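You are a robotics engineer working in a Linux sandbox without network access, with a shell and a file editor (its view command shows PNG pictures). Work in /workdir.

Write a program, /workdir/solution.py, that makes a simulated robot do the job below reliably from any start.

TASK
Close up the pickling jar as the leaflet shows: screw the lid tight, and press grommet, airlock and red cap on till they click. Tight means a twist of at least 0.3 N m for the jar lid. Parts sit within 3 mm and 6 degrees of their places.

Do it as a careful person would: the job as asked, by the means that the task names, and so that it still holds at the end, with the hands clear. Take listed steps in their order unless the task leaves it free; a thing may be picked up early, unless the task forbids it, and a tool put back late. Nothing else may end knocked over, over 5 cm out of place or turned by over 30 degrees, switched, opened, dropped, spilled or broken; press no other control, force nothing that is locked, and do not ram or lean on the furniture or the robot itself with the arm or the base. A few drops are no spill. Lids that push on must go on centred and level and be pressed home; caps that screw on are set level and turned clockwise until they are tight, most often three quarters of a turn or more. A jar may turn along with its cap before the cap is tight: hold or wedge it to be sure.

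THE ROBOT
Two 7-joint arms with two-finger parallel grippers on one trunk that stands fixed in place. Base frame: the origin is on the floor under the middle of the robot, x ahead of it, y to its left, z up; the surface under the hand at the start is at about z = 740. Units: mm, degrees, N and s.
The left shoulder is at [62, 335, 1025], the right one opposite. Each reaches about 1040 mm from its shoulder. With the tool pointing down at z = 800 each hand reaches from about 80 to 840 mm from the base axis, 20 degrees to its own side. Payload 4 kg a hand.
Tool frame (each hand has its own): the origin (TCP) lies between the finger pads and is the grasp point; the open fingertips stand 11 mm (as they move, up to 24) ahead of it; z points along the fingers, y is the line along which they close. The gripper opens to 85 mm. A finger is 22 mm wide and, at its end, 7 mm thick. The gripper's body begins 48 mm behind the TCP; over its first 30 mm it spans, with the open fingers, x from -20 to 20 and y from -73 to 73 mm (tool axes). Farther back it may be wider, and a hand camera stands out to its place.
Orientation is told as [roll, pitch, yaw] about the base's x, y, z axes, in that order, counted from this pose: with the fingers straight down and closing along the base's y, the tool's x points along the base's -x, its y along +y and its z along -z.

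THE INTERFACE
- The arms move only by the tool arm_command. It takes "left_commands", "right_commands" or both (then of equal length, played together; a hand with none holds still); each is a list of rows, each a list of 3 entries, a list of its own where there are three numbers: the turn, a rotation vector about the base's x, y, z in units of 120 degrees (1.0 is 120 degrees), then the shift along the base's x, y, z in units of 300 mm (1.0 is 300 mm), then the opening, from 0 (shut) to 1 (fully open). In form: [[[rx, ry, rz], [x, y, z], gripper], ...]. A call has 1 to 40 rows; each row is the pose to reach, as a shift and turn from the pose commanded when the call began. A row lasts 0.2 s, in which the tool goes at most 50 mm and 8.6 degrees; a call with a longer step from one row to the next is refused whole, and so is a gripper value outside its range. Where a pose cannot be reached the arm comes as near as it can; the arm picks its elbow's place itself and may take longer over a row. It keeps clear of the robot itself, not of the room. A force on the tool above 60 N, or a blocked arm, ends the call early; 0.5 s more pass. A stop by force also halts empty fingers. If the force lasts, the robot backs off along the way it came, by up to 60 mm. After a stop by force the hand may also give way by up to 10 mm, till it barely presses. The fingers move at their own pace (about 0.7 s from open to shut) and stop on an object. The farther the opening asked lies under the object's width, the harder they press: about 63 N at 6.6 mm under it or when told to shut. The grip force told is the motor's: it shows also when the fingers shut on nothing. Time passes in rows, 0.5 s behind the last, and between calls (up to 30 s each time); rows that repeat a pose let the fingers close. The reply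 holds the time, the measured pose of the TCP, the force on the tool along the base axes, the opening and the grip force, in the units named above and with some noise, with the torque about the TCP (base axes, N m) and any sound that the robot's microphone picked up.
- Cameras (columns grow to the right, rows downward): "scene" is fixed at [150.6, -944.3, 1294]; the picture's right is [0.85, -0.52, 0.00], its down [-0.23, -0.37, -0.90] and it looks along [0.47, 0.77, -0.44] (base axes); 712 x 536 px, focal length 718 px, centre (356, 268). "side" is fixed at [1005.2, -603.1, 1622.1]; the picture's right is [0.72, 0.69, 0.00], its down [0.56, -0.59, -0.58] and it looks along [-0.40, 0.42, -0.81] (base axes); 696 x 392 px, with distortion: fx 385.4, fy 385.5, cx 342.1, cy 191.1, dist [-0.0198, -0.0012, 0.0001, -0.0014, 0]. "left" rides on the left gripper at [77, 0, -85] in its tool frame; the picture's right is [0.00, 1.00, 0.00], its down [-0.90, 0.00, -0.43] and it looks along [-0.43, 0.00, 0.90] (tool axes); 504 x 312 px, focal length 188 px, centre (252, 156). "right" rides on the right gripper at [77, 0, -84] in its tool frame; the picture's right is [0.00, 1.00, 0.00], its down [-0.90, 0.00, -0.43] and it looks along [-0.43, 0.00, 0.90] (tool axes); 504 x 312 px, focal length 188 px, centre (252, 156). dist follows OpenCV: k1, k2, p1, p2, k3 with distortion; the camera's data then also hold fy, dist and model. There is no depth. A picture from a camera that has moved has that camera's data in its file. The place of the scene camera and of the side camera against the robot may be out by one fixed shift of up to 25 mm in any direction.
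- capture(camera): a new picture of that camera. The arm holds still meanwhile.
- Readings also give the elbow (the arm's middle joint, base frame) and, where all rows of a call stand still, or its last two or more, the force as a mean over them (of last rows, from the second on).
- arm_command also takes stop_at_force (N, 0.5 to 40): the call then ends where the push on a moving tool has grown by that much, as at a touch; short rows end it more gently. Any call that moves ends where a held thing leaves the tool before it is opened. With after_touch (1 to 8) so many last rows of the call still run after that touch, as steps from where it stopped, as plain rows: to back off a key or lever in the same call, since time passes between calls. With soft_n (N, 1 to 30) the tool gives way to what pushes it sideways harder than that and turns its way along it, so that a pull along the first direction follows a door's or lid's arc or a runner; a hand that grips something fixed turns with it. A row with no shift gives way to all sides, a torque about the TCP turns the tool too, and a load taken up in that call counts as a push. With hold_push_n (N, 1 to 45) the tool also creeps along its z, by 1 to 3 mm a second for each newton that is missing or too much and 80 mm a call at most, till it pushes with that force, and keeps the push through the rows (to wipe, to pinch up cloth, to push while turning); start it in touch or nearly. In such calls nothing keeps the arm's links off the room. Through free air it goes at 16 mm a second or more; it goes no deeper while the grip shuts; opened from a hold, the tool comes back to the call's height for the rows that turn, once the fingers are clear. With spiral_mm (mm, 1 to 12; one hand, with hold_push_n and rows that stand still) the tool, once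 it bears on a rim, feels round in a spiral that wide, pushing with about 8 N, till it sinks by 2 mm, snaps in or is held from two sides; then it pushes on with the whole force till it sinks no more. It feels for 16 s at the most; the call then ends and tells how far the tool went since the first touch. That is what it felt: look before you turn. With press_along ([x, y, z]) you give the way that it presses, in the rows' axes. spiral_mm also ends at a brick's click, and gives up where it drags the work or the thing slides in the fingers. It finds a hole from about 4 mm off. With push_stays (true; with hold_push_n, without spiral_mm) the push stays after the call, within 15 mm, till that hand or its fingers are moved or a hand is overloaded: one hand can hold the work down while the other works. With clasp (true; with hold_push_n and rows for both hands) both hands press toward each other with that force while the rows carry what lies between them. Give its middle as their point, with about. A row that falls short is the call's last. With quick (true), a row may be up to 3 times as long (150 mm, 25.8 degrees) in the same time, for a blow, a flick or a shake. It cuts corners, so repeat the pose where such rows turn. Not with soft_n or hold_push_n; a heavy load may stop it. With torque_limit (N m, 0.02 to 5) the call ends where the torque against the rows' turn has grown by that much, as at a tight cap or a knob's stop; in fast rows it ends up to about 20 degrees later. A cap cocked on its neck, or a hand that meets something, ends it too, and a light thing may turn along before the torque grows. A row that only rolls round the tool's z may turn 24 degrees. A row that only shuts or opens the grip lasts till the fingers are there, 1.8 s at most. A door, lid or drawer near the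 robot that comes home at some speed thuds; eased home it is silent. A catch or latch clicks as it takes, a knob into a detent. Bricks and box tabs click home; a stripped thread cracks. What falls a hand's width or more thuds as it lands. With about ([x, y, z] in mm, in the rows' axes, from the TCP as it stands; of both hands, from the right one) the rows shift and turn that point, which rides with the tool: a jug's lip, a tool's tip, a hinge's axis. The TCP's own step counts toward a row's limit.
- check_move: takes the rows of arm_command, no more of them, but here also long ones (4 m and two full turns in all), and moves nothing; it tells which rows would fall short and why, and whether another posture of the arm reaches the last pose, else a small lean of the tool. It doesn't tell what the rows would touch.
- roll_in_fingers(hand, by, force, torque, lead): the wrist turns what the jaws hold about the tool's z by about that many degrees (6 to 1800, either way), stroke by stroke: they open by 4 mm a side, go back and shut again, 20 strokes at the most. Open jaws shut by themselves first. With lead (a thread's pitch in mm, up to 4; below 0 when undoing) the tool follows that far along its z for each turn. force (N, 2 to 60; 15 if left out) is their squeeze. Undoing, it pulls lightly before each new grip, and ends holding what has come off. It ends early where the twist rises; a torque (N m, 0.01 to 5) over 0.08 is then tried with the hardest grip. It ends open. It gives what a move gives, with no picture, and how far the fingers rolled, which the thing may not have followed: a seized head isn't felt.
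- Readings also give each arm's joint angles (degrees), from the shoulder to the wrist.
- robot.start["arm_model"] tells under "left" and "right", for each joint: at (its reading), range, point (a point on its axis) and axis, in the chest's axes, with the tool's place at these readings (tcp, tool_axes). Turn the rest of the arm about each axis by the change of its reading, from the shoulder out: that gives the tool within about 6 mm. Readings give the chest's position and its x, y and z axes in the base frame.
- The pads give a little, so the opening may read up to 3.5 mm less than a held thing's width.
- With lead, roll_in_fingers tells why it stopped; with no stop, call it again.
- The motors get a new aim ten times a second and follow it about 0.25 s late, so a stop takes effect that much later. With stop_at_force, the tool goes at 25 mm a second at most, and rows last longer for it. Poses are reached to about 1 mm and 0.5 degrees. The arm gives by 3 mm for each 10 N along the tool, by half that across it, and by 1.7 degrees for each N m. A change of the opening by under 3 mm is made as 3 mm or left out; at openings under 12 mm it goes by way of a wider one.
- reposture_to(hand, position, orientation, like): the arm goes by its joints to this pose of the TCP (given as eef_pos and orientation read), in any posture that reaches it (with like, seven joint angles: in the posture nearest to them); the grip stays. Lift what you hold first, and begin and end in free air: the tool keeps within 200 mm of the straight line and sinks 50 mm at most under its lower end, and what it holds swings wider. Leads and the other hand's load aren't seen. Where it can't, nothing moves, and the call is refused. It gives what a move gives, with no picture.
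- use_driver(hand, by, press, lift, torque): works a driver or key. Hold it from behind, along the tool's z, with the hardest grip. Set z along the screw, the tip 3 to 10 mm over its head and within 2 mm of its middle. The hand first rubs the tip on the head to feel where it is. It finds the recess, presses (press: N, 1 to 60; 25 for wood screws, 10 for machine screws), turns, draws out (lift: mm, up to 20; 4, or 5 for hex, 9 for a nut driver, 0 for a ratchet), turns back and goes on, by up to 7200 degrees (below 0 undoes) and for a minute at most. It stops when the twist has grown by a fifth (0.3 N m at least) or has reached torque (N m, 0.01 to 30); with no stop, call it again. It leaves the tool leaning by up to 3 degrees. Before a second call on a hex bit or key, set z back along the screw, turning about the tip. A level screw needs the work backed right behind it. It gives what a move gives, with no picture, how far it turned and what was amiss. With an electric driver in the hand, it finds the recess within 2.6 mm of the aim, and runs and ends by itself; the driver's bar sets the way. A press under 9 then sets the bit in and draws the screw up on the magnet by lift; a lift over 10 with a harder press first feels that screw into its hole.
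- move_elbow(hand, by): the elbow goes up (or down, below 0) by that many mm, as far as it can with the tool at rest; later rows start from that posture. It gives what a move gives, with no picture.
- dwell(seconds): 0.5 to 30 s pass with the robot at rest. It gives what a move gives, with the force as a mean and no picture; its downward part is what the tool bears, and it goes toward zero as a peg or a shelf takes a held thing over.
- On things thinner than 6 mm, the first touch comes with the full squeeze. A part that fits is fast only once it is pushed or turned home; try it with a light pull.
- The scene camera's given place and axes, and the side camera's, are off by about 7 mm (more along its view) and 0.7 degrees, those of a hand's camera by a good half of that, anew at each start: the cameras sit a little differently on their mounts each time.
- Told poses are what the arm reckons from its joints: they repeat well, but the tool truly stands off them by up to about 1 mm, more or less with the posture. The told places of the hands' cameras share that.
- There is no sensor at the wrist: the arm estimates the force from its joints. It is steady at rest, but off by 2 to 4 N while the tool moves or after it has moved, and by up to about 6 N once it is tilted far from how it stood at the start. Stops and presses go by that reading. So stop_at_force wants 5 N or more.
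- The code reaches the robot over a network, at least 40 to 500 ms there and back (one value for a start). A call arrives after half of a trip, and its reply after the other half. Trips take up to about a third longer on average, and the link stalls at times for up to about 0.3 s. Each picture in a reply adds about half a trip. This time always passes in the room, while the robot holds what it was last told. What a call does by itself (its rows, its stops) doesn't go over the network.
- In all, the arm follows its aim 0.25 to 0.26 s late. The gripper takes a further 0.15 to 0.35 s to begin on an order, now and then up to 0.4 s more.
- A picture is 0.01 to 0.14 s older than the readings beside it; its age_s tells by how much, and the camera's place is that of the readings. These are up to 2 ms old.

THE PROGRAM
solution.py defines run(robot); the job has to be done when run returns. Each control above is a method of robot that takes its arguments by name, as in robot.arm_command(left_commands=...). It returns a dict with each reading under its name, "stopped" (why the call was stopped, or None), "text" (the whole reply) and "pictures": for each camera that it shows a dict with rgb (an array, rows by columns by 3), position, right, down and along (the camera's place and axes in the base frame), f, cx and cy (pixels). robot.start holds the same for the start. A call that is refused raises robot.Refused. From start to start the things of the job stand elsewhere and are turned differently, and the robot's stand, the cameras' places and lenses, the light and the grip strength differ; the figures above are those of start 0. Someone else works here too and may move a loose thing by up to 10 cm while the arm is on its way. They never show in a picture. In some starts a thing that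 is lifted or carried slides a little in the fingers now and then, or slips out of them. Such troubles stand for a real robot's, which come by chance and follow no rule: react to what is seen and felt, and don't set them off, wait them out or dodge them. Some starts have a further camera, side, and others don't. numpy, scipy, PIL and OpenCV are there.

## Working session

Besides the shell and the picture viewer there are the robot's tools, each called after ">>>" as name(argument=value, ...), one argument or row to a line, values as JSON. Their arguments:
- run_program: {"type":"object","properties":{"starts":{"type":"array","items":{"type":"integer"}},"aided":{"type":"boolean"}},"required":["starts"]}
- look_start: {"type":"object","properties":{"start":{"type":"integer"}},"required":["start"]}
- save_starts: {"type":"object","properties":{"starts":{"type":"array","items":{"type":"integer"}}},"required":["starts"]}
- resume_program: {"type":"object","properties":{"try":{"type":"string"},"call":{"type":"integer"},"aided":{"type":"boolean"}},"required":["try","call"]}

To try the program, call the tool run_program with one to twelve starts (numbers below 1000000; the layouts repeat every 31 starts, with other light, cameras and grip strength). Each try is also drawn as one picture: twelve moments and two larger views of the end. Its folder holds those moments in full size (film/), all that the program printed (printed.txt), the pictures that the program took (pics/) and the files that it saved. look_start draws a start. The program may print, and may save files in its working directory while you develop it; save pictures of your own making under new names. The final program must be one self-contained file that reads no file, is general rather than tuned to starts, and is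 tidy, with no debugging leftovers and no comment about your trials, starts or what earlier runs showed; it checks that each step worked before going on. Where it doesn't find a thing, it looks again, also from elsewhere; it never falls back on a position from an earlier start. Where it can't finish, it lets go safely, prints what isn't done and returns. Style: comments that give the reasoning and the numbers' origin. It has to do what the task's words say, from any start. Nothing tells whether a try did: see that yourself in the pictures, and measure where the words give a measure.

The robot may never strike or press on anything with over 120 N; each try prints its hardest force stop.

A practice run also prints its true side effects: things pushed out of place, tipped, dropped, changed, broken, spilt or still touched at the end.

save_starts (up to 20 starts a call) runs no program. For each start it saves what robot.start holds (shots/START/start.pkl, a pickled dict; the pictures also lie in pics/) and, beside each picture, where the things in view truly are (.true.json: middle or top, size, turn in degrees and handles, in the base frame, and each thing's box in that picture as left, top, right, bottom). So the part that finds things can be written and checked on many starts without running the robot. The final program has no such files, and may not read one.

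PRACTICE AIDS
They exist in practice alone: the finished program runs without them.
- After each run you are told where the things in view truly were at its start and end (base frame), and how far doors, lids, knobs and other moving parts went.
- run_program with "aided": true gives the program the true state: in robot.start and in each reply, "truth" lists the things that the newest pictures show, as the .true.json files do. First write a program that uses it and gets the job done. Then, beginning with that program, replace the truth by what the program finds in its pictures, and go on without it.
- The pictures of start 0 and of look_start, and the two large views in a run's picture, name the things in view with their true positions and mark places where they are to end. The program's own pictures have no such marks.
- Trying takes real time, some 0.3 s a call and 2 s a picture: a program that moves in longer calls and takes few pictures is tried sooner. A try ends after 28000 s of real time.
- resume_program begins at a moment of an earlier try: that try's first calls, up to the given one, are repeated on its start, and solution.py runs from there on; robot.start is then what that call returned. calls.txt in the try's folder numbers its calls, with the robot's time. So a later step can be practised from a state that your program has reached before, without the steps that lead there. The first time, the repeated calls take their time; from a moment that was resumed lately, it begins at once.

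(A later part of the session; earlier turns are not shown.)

View /workdir/runs/039_start396680/film.png

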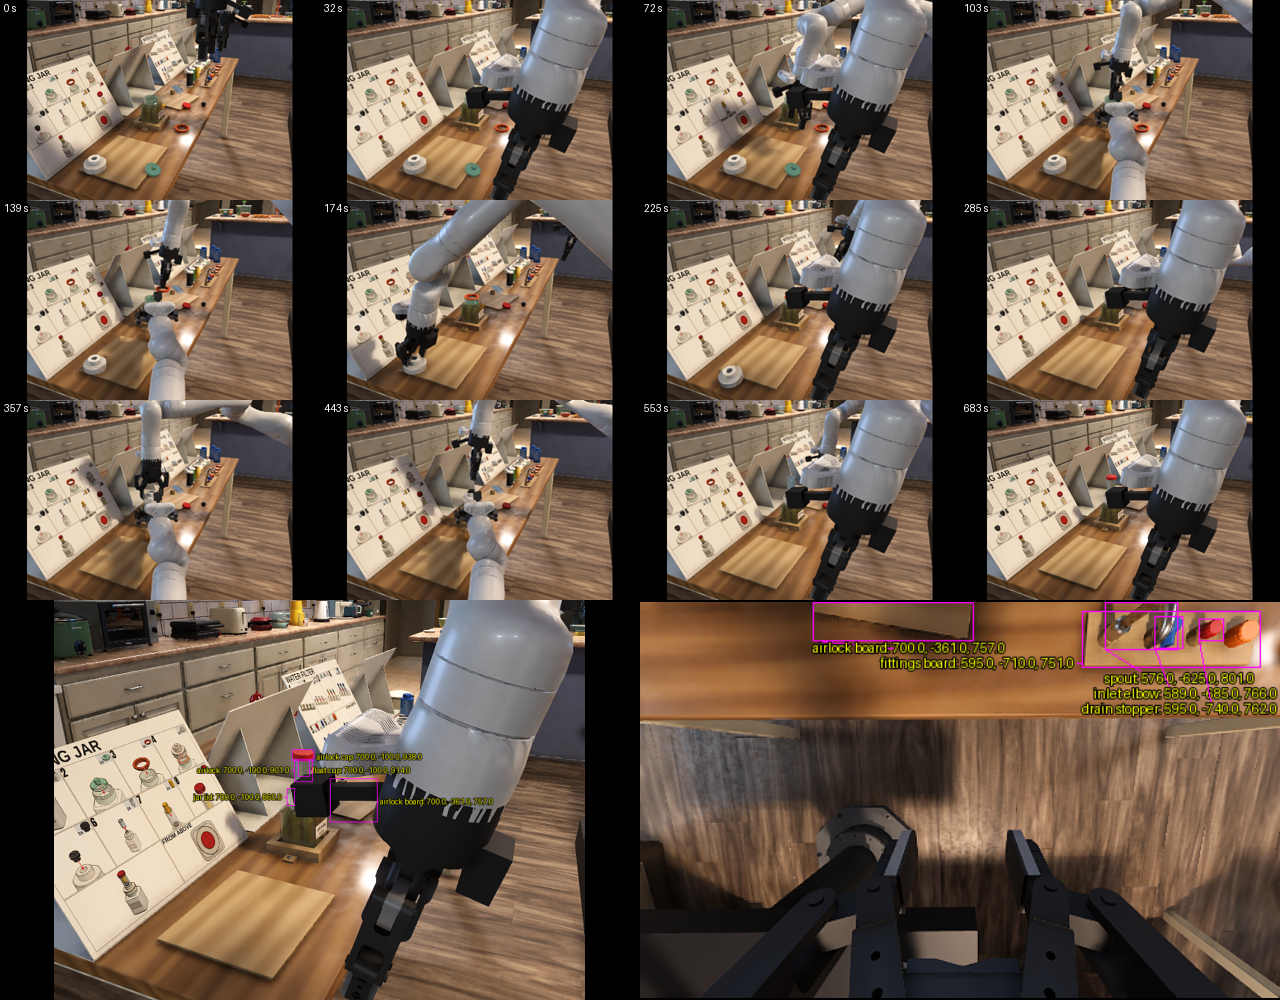

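View /workdir/runs/039_start120919/film.png

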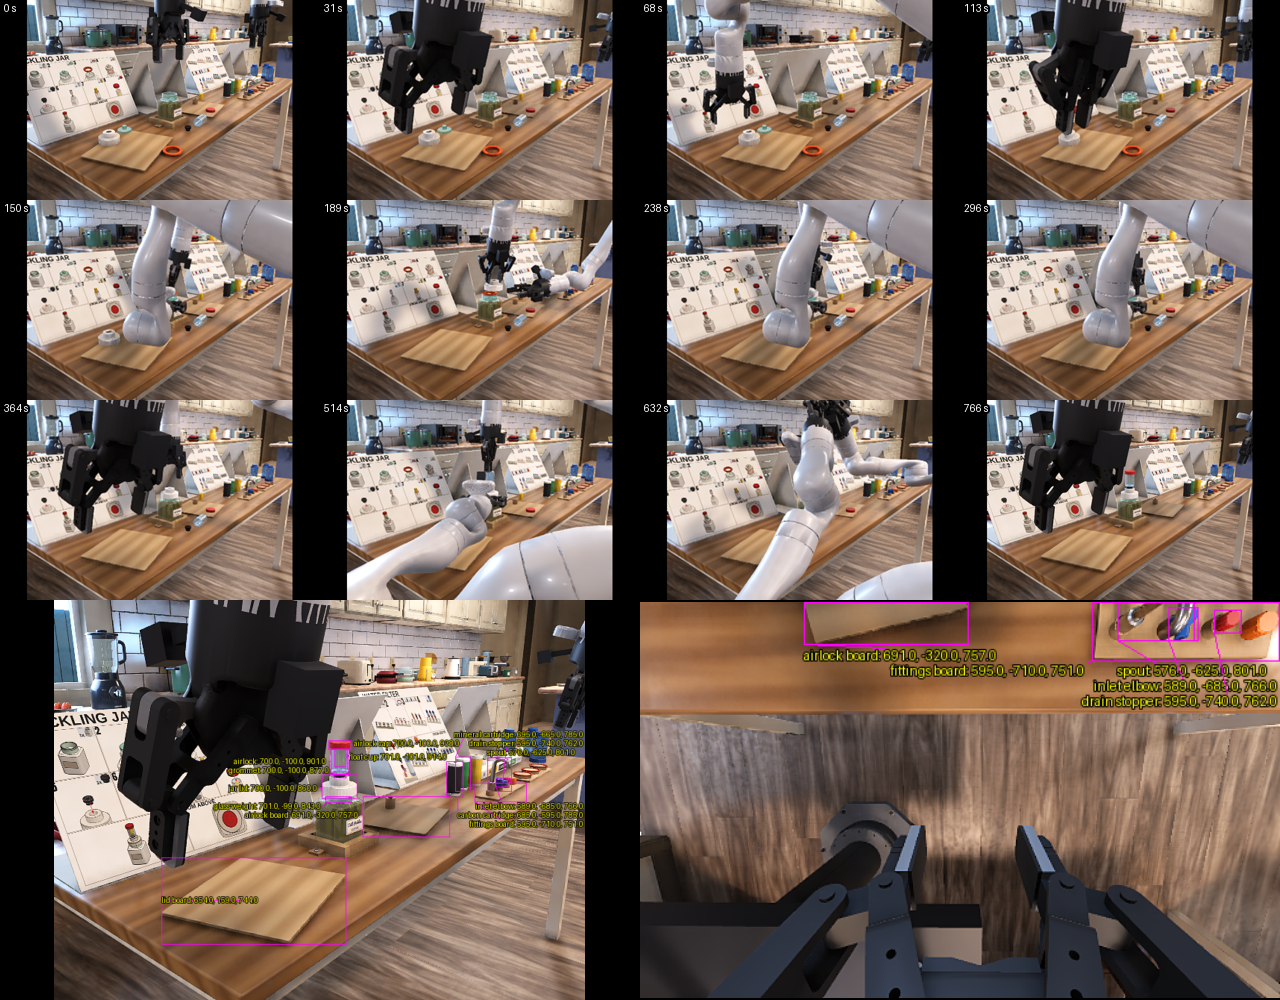

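View /workdir/runs/039_start793984/film.png

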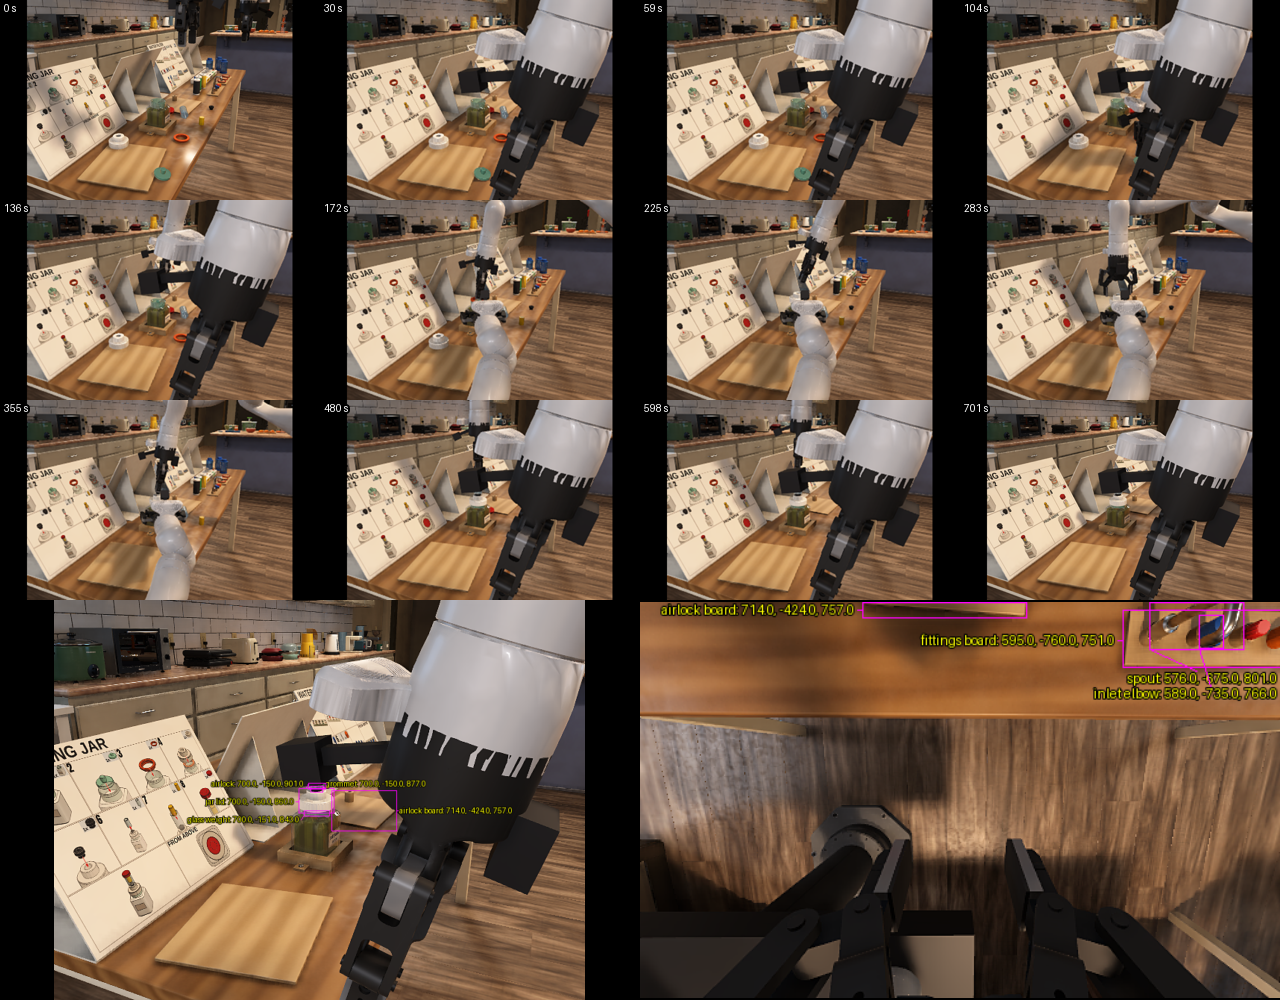

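```bash
cd /workdir && ls runs/039_start396680 && head -c 1500 runs/039_start396680/calls.txt; echo; for d in runs/039_*; do echo "== $d"; grep -i -c "click" $d/calls.txt; grep -i "thud\|crack" $d/calls.txt | cut -c1-200 | head -5; done; grep -n "def screw\|def tighten\|TIGHT" solution.py
```

```text
calls.txt
film
film.png
pics
printed.txt
solution.py
1 8.4 s reposture_to
2 16.3 s reposture_to
3 19.9 s arm_command
4 20.0 s capture
5 23.4 s arm_command
6 23.6 s capture
7 28.1 s arm_command
8 31.6 s arm_command
9 35.2 s reposture_to
10 38.4 s arm_command
11 38.5 s capture
12 41.4 s arm_command
13 41.6 s capture
14 44.5 s arm_command
15 48.7 s arm_command
16 48.8 s capture
17 51.7 s arm_command
18 51.9 s capture
19 55.4 s arm_command
20 72.2 s arm_command
21 72.4 s capture
22 75.6 s arm_command
23 75.7 s capture
24 77.1 s check_move
25 80.5 s arm_command
26 80.7 s capture
27 81.8 s arm_command
28 84.1 s arm_command
29 85.3 s arm_command
30 89.2 s arm_command
31 94.6 s arm_command
32 94.7 s capture
33 94.9 s capture
34 97.5 s arm_command
35 98.5 s arm_command
36 99.5 s arm_command
37 102.8 s arm_command
38 104.0 s arm_command
39 105.7 s arm_command
40 105.8 s capture
41 106.0 s capture
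42 112.7 s arm_command
43 116.6 s arm_command
44 116.8 s capture
45 120.0 s arm_command
46 120.1 s capture
47 122.4 s check_move
48 125.7 s arm_command
49 125.8 s capture
50 126.9 s arm_command
51 129.4 s arm_command
52 130.6 s arm_command
53 133.3 s arm_command
54 138.6 s arm_command
55 138.8 s capture
56 139.0 s capture
57 141.4 s arm_command
58 141.5 s capture
59 141.7 s capture
60 143.3 s arm_command
61 144.4 s arm_command
62 146.0 s arm_command
63 147.3 s arm_command
64 148.9 s arm_command
65 149.0 s capture
66 149.2 s capture
67 153.9 s arm_command
68 159.2 s arm_command
69 162.7 s arm_command
70 162.9 s capture
71 166.1 s arm_command
72 1
== runs/039_start120919
0
== runs/039_start158235
0
== runs/039_start158249
0
== runs/039_start200139
0
== runs/039_start248367
0
== runs/039_start386284
0
== runs/039_start396680
0
== runs/039_start434121
0
== runs/039_start43693
0
== runs/039_start617000
0
== runs/039_start793984
0
== runs/039_start874829
0
1547:    def tighten(self, hand):
1640:    def screw_down(self):
```

```bash
cd /workdir && sed -n 1545,1764p solution.py; grep -n "click" solution.py | head -30; for d in runs/039_*; do cmp $d/solution.py solution.py || echo differs $d; done
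```

```text
        return (idle + self.arms.read(hand, 'torque')[2]) / 2

    def tighten(self, hand):
        """Turn on by degrees till the twist at rest reads 0.6 N m twice: the task's 0.3, and the reading's error.

        For this the lid is taken by its skirt, 20 mm farther down, where even a weak grip has the leverage.
        25 degrees take up the jar's play in its holder and the arm's give; a lid that turns so far is not tight yet.
        """
        arms = self.arms
        arms.grip(hand, FULL_OPENING)
        boss = arms.pose(hand)
        idle, twists = self.grip_lid(hand, moved(boss, -20 * UP)), [0.0, 0.0]
        while min(twists[-2:]) < 0.6 and len(twists) < 38:
            arms.nudge(hand, twist=-0.7 * (twists[-1] < 0.6) * UP)
            twists.append(arms.read(hand, 'torque')[2] - idle)
        arms.nudge(hand, twist=1.7 * max(twists[-1], 0) * UP)       # the arm is wound up by 1.7 degrees per N m
        arms.grip(hand, FULL_OPENING)
        arms.straight(hand, boss)
        return min(twists[-2:]) >= 0.6

    # -------------------------------------------------------------- checking

    def clicked(self):
        return self.arms.clicks >= self.clicks

    def inspect(self, name, hand, low, high, leeway=1.0):
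        """The part as both cameras see it, and whether it is level on the jar's axis, so far over its seat."""
        seat = Body(name, self.rim + PARTS[name].seat * UP)
        views = [self.look(hand), self.look(OTHER[hand])]
        if name not in ('gasket', 'lid'):       # these hide what the pictures could be lined up by
            self.line_up('lid' if 'lid' in self.stack else 'neck', views[:1], views[1])
        in_glass = name in ('weight', 'cup')
        for view in views:
            # What the part sits on may be placed a little too high, and must not hide it for that.
            view.hiding = [Body(below.name, below.centre - 3 * UP) for below in self.stack.values() if not in_glass]
        guesses = [Body(name, seat.centre + rise * UP) for rise in np.arange(low, high + 20, 5)]
        body = max((guess.fit(views, WIDE, loose=(4, 6)) for guess in guesses),
                   key=lambda body: body.support - 0.005 * norm(body.centre - seat.centre))
        off, (_, top, radius) = body.centre - seat.centre, seat.solids[0]
        if in_glass and body.support < (0.45 if name == 'weight' else 0.35):
            # Through glass its edges hardly show, and the neck's pass for the weight's. But its colour shows.
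            uv, _ = views[0].project(seat.centre + top * UP + 0.5 * radius * circle(UP, 16))
            return seat, views[0].sample(views[0].likeness(name), uv).mean() > 0.5
        # The task allows 6 degrees. A glint can tip a small part's fit by more, and pressing sets such a part straight.
        level = angle(body.axis, UP) < leeway * (6 if radius > 20 else 10)
        near = norm(off[:2]) < 5 * leeway and low - 6 * leeway < off[2] < high + 3 * leeway
        return body, body.support > 0.1 and level and near

    def check_set(self, name, hand):
        """Add a part that was let go to the stack. If it shows on the jar but sits wrongly, it is loose again.

        The more often it looks askew after it was set in anew, the likelier it is that the pictures are at fault.
        """
        self.stack.pop(name, None)
        slack = PARTS[name].slack * (name in (*PUSH_FITS, 'lid'))
        body, seated = self.inspect(name, hand, 0, slack, 1 + 0.15 * self.alarms[name])
        if seated or name in PUSH_FITS and self.clicked():
            self.stack[name] = Body(name, [*self.rim[:2], body.centre[2]])
        elif body.support > 0.3:
            self.loose[name] = body
            self.alarms[name] += 1
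            raise Trouble('it sits askew')
        else:
            raise Trouble('it does not show on the jar')

    def on_jar(self, body):
        return body.centre[2] > self.rim[2] - 20 and norm((body.centre - self.rim)[:2]) < 30

    def retrieve(self, name):
        """Find a part that was lost: on the jar, if it has been carried at all, or else on the table."""
        if any(body.name == name for body in self.vacated):
            hand = nearest_hand(self.rim)
            self.come_over(hand, self.hover(name)[2] + half_height(name), 50)
            with suppress(Trouble):
                self.check_set(name, hand)
        if name not in self.stack and name not in self.loose:
            self.search([name])

    # -------------------------------------------------------------- the steps

    def put_on(self, name):
        """Fetch a part, turn it over if need be, set it on the jar and see that it sits there."""
        hand = self.lift_off(self.loose.pop(name)) if self.on_jar(self.loose[name]) else self.pick_up(name)
        if self.taken[hand].slant > self.taken[hand].grip.slant:
            raise Trouble('it has to be laid down where it can be taken better')
        if self.taken[hand].grip is PARTS['grommet'].under:     # 17 mm of soft rubber are too little for two hands
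            raise Trouble('it has to be laid on its side first')
        if self.taken[hand].grip is PARTS[name].under:
            hand = self.hand_over(hand)
        self.set_in(name, hand)
        self.let_go(hand)
        if name == 'cup':
            self.come_over(hand, self.stack['airlock'].heights()[1] + 10, 50)
        self.check_set(name, hand)

    def screw_down(self):
        """A lid that binds before it is down and level is cross-threaded, and is taken back off its thread.

        The thread has two turns, so a lid that ran freely into its third stroke is given 2 mm more of doubt.
        """
        hand, strokes = nearest_hand(self.rim), self.turn_lid(1, 8)
        lid, seated = self.inspect('lid', hand, -LID_TRAVEL, -LID_TRAVEL + 2 * (strokes >= 3))
        if not seated:
            self.turn_lid(-1, min(strokes, 3))
            self.check_set('lid', hand)
            raise Trouble('it bound before it was down')
        self.stack['lid'] = Body('lid', [*self.rim[:2], lid.centre[2]])
        self.rim[2] = lid.centre[2] + LID_TRAVEL - PARTS['lid'].seat

    def cup_offset(self, hand):
        """How far aside the cup hangs in the airlock's mouth. One picture tells that, since both levels are known.

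        The rim hides the cup's side toward the camera, and the rest of its outline reads 0.8 mm too far that way.
        """
        self.come_over(hand, self.stack['airlock'].heights()[1] + 10, 50)
        view, offsets = self.look(hand), {}
        view.hiding = []
        for name in ('airlock', 'cup'):
            seat = self.rim + PARTS[name].seat * UP
            body = Body(name, seat).fit([view], WIDE, loose=(3, 0.3))
            if body.support < 0.15:     # too faint to steer a finger by
                return np.zeros(3)
            off, sight = body.centre - seat, body.centre + half_height(name) * UP - view.place
            offsets[name] = off - off[2] / sight[2] * sight
        self.correct_jar(offsets['airlock'])
        return offsets['cup'] - offsets['airlock'] - 0.8 * toward(heading(view.place - self.rim))

    def centre_cup(self):
        """The cup hangs on the airlock's pipe as it fell; a fingertip on its top slides it onto the axis.

        It may stay 1.5 mm off, half of what the task allows; the rest is for the picture's error and the cap's click.
        One finger fits into the airlock, with 4 mm of play either way along the closing line. It slides on the cup
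        as much as the cup does on the pipe, so the stroke is twice the offset.
        """
        arms, hand = self.arms, nearest_hand(self.rim)
        off = self.cup_offset(hand)
        for _ in range(5):
            if norm(off) < 1.5:
                return
            top = self.rim[2] + PARTS['cup'].seat + half_height('cup')
            pose = self.come_over(hand, top, 50, (heading(off) - heading(self.rim - SHOULDERS[hand])) % 180 - 90)
            half = min(norm(off), 3) * unit(off)
            pose = moved(pose, (50 + 7.5) / 2 * pose.axes[:, 1] + half)
            arms.straight(hand, moved(pose, 15 * UP))
            if arms.feel(hand, moved(pose, -4 * UP), 2.5) < 4:
                arms.nudge(hand, -2 * half)
            arms.nudge(hand, 20 * UP)
            off = self.cup_offset(hand)
        if norm(off) > 3:
            print(f'The float cup stays {norm(off):.1f} mm off its place.')

    def click_home(self, name):
        """Press a part till it clicks, first on its axis and then beside it. If it does not, it is set in anew."""
        for ahead in (8, 0):        # a finger's edge lies 11 mm from its middle, and is rounded
            if not self.clicked():
                self.press_on(name, ahead)
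        if not self.clicked():
            self.check_set(name, nearest_hand(self.rim))
            self.loose[name] = self.stack.pop(name)
            raise Trouble('it does not click')
        self.stack[name] = Body(name, self.rim + PARTS[name].seat * UP)
        self.clicks = self.arms.clicks + 1

    def assemble(self, name):
        """Do one step of the leaflet, going on from wherever a mishap leaves the part. One missed twice is gone."""
        missed = 0
        for _ in range(ATTEMPTS):
            try:
                self.empty_hands()
                if name not in self.stack and name not in self.loose:
                    self.retrieve(name)
                if name not in self.stack:
                    self.put_on(name)
                if name == 'lid':
                    self.screw_down()
                elif name == 'cup':
                    self.centre_cup()
                elif name in PUSH_FITS:
                    self.click_home(name)
                return True
            except Trouble as trouble:
                print(f'{PARTS[name].label}: {trouble}')
                missed += isinstance(trouble, Missing)
                if missed == 2:
                    break
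        return False

    def stand_clear(self):
        """Let go of everything, if need be by feeling straight down for the table, and take the hands away."""
        with suppress(Trouble):
            self.empty_hands()
        for hand in SHOULDERS:
            with suppress(Trouble):
                if hand in self.held:
                    here = self.arms.pose(hand)
                    self.arms.feel(hand, moved(here, (self.table - here.place[2]) * UP), 5)
                    self.let_go(hand)
                self.park(hand)


def nearest_hand(place):
    return min(SHOULDERS, key=lambda hand: norm(SHOULDERS[hand] - place))


def around(centre, radius):
    return [(c - radius, c + radius) for c in centre[:2]]


def run(robot):
    """Do the leaflet's steps in order, stopping at one that cannot be done, since the later ones would bury it."""
    job, steps = Job(robot), list(PARTS)
    try:
        job.get_ready()
        job.search(steps)
        while steps and job.assemble(steps[0]):
            steps.pop(0)
    except Trouble as trouble:
        print(trouble)
    job.stand_clear()
    print('Not done: ' + ', '.join(PARTS[name].label for name in steps) if steps else 'The jar is closed up.')
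5:the twist is felt, a push fit when its click is heard. Units are mm, degrees and N, in the base frame.
672:        self.clicks = 0
681:        self.clicks += heard.count('snap') - heard.count('pop')
875:        self.clicks = 1     # the count of clicks at which the next push fit is home, and all under it too
1278:        if self.clicked():
1280:            raise Trouble('it clicked as the fingers closed on it, so it stays')
1281:        before = self.arms.clicks
1283:        self.clicks -= max(before - self.arms.clicks, 0)        # what pops out now had gone home unheard
1442:            if self.clicked() or self.in_hand(hand).centre[2] - self.rim[2] - part.seat < part.slack:
1468:        """Push down 3 mm (3 to 4 N) at a time till it clicks, then take the load off.
1478:            if self.clicked() or push[2] > 47:      # push fits take 45 N at most; at 60 the robot stops
1489:        A part that is still gripped cannot follow the jerk of the click, and may pop out again.
1567:    def clicked(self):
1568:        return self.arms.clicks >= self.clicks
1601:        if seated or name in PUSH_FITS and self.clicked():
1675:        It may stay 1.5 mm off, half of what the task allows; the rest is for the picture's error and the cap's click.
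1696:    def click_home(self, name):
1697:        """Press a part till it clicks, first on its axis and then beside it. If it does not, it is set in anew."""
1699:            if not self.clicked():
1701:        if not self.clicked():
1704:            raise Trouble('it does not click')
1706:        self.clicks = self.arms.clicks + 1
1723:                    self.click_home(name)
```

```bash
cd /workdir && sed -n 1503,1545p solution.py; cmp solution.py final_v11.py && echo unchanged
```

```text
        A stroke is 265 degrees, which joint 7 can do with 40 to spare at either end. Clockwise it ends when tight.
        That stop comes late, so the lid is run down by its narrow boss, where the fingers slide and spare the thread.
        A weak grip may slide before the stop, so from the fourth stroke, past the thread's end, the twist is tried.
        """
        arms, hand, grip = self.arms, nearest_hand(self.rim), PARTS['lid'].top
        spread = grip.width + 14
        pose = self.come_over(hand, self.stack['lid'].heights()[1] + 3, spread, 135 * sense)
        lid, _ = self.inspect('lid', hand, -LID_TRAVEL, PARTS['lid'].slack)
        if lid.support < 0.2:
            raise Trouble('it does not show on the jar')
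        self.stack['lid'] = Body('lid', [*self.rim[:2], lid.centre[2]])
        pose = Pose(lid.centre + (grip.level + 1) * UP - tip_ahead(grip.width) * pose.axes[:, 2], pose.axes)
        try:
            for stroke in range(1, strokes + 1):
                self.grip_lid(hand, pose)
                # Only a pure roll may exceed 8.6 degrees, and the first row also undoes any tilt from gripping.
                rows = [Pose(pose.place - LID_PITCH * degrees / 360 * UP, turn(-degrees * UP) @ pose.axes)
                        for degrees in sense * np.arange(5, 266, 10)]
                if sense < 0:
                    arms.follow(hand, rows)
                elif (arms.follow(hand, rows, torque_limit=0.35) or stroke > 3) and self.tighten(hand):
                    return stroke
                arms.grip(hand, spread)
                here = arms.pose(hand)
                gone = (sense * (heading(pose.axes[:, 0]) - heading(here.axes[:, 0])) + 45) % 360 - 45
                arms.go(hand, [Pose(here.place, here.axes @ turn(-degrees * UP))
                               for degrees in sense * np.linspace(0, gone, 15)[1:]])
                pose = moved(pose, (here.place[2] - pose.place[2]) * UP)
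            if sense > 0:
                raise Trouble('it does not get tight')
            return strokes
        finally:
            arms.grip(hand, FULL_OPENING)
            arms.straight(hand, moved(arms.pose(hand), 35 * UP))

    def grip_lid(self, hand, pose):
        """Feel down round the lid on the jar and shut the fingers; returns the twist that is read without load."""
        if self.arms.feel(hand, pose, 5) > 3:
            raise Trouble('the fingers do not get round the lid')
        idle = self.arms.read(hand, 'torque')[2]
        self.arms.grip(hand, 0)
        return (idle + self.arms.read(hand, 'torque')[2]) / 2
unchanged
```

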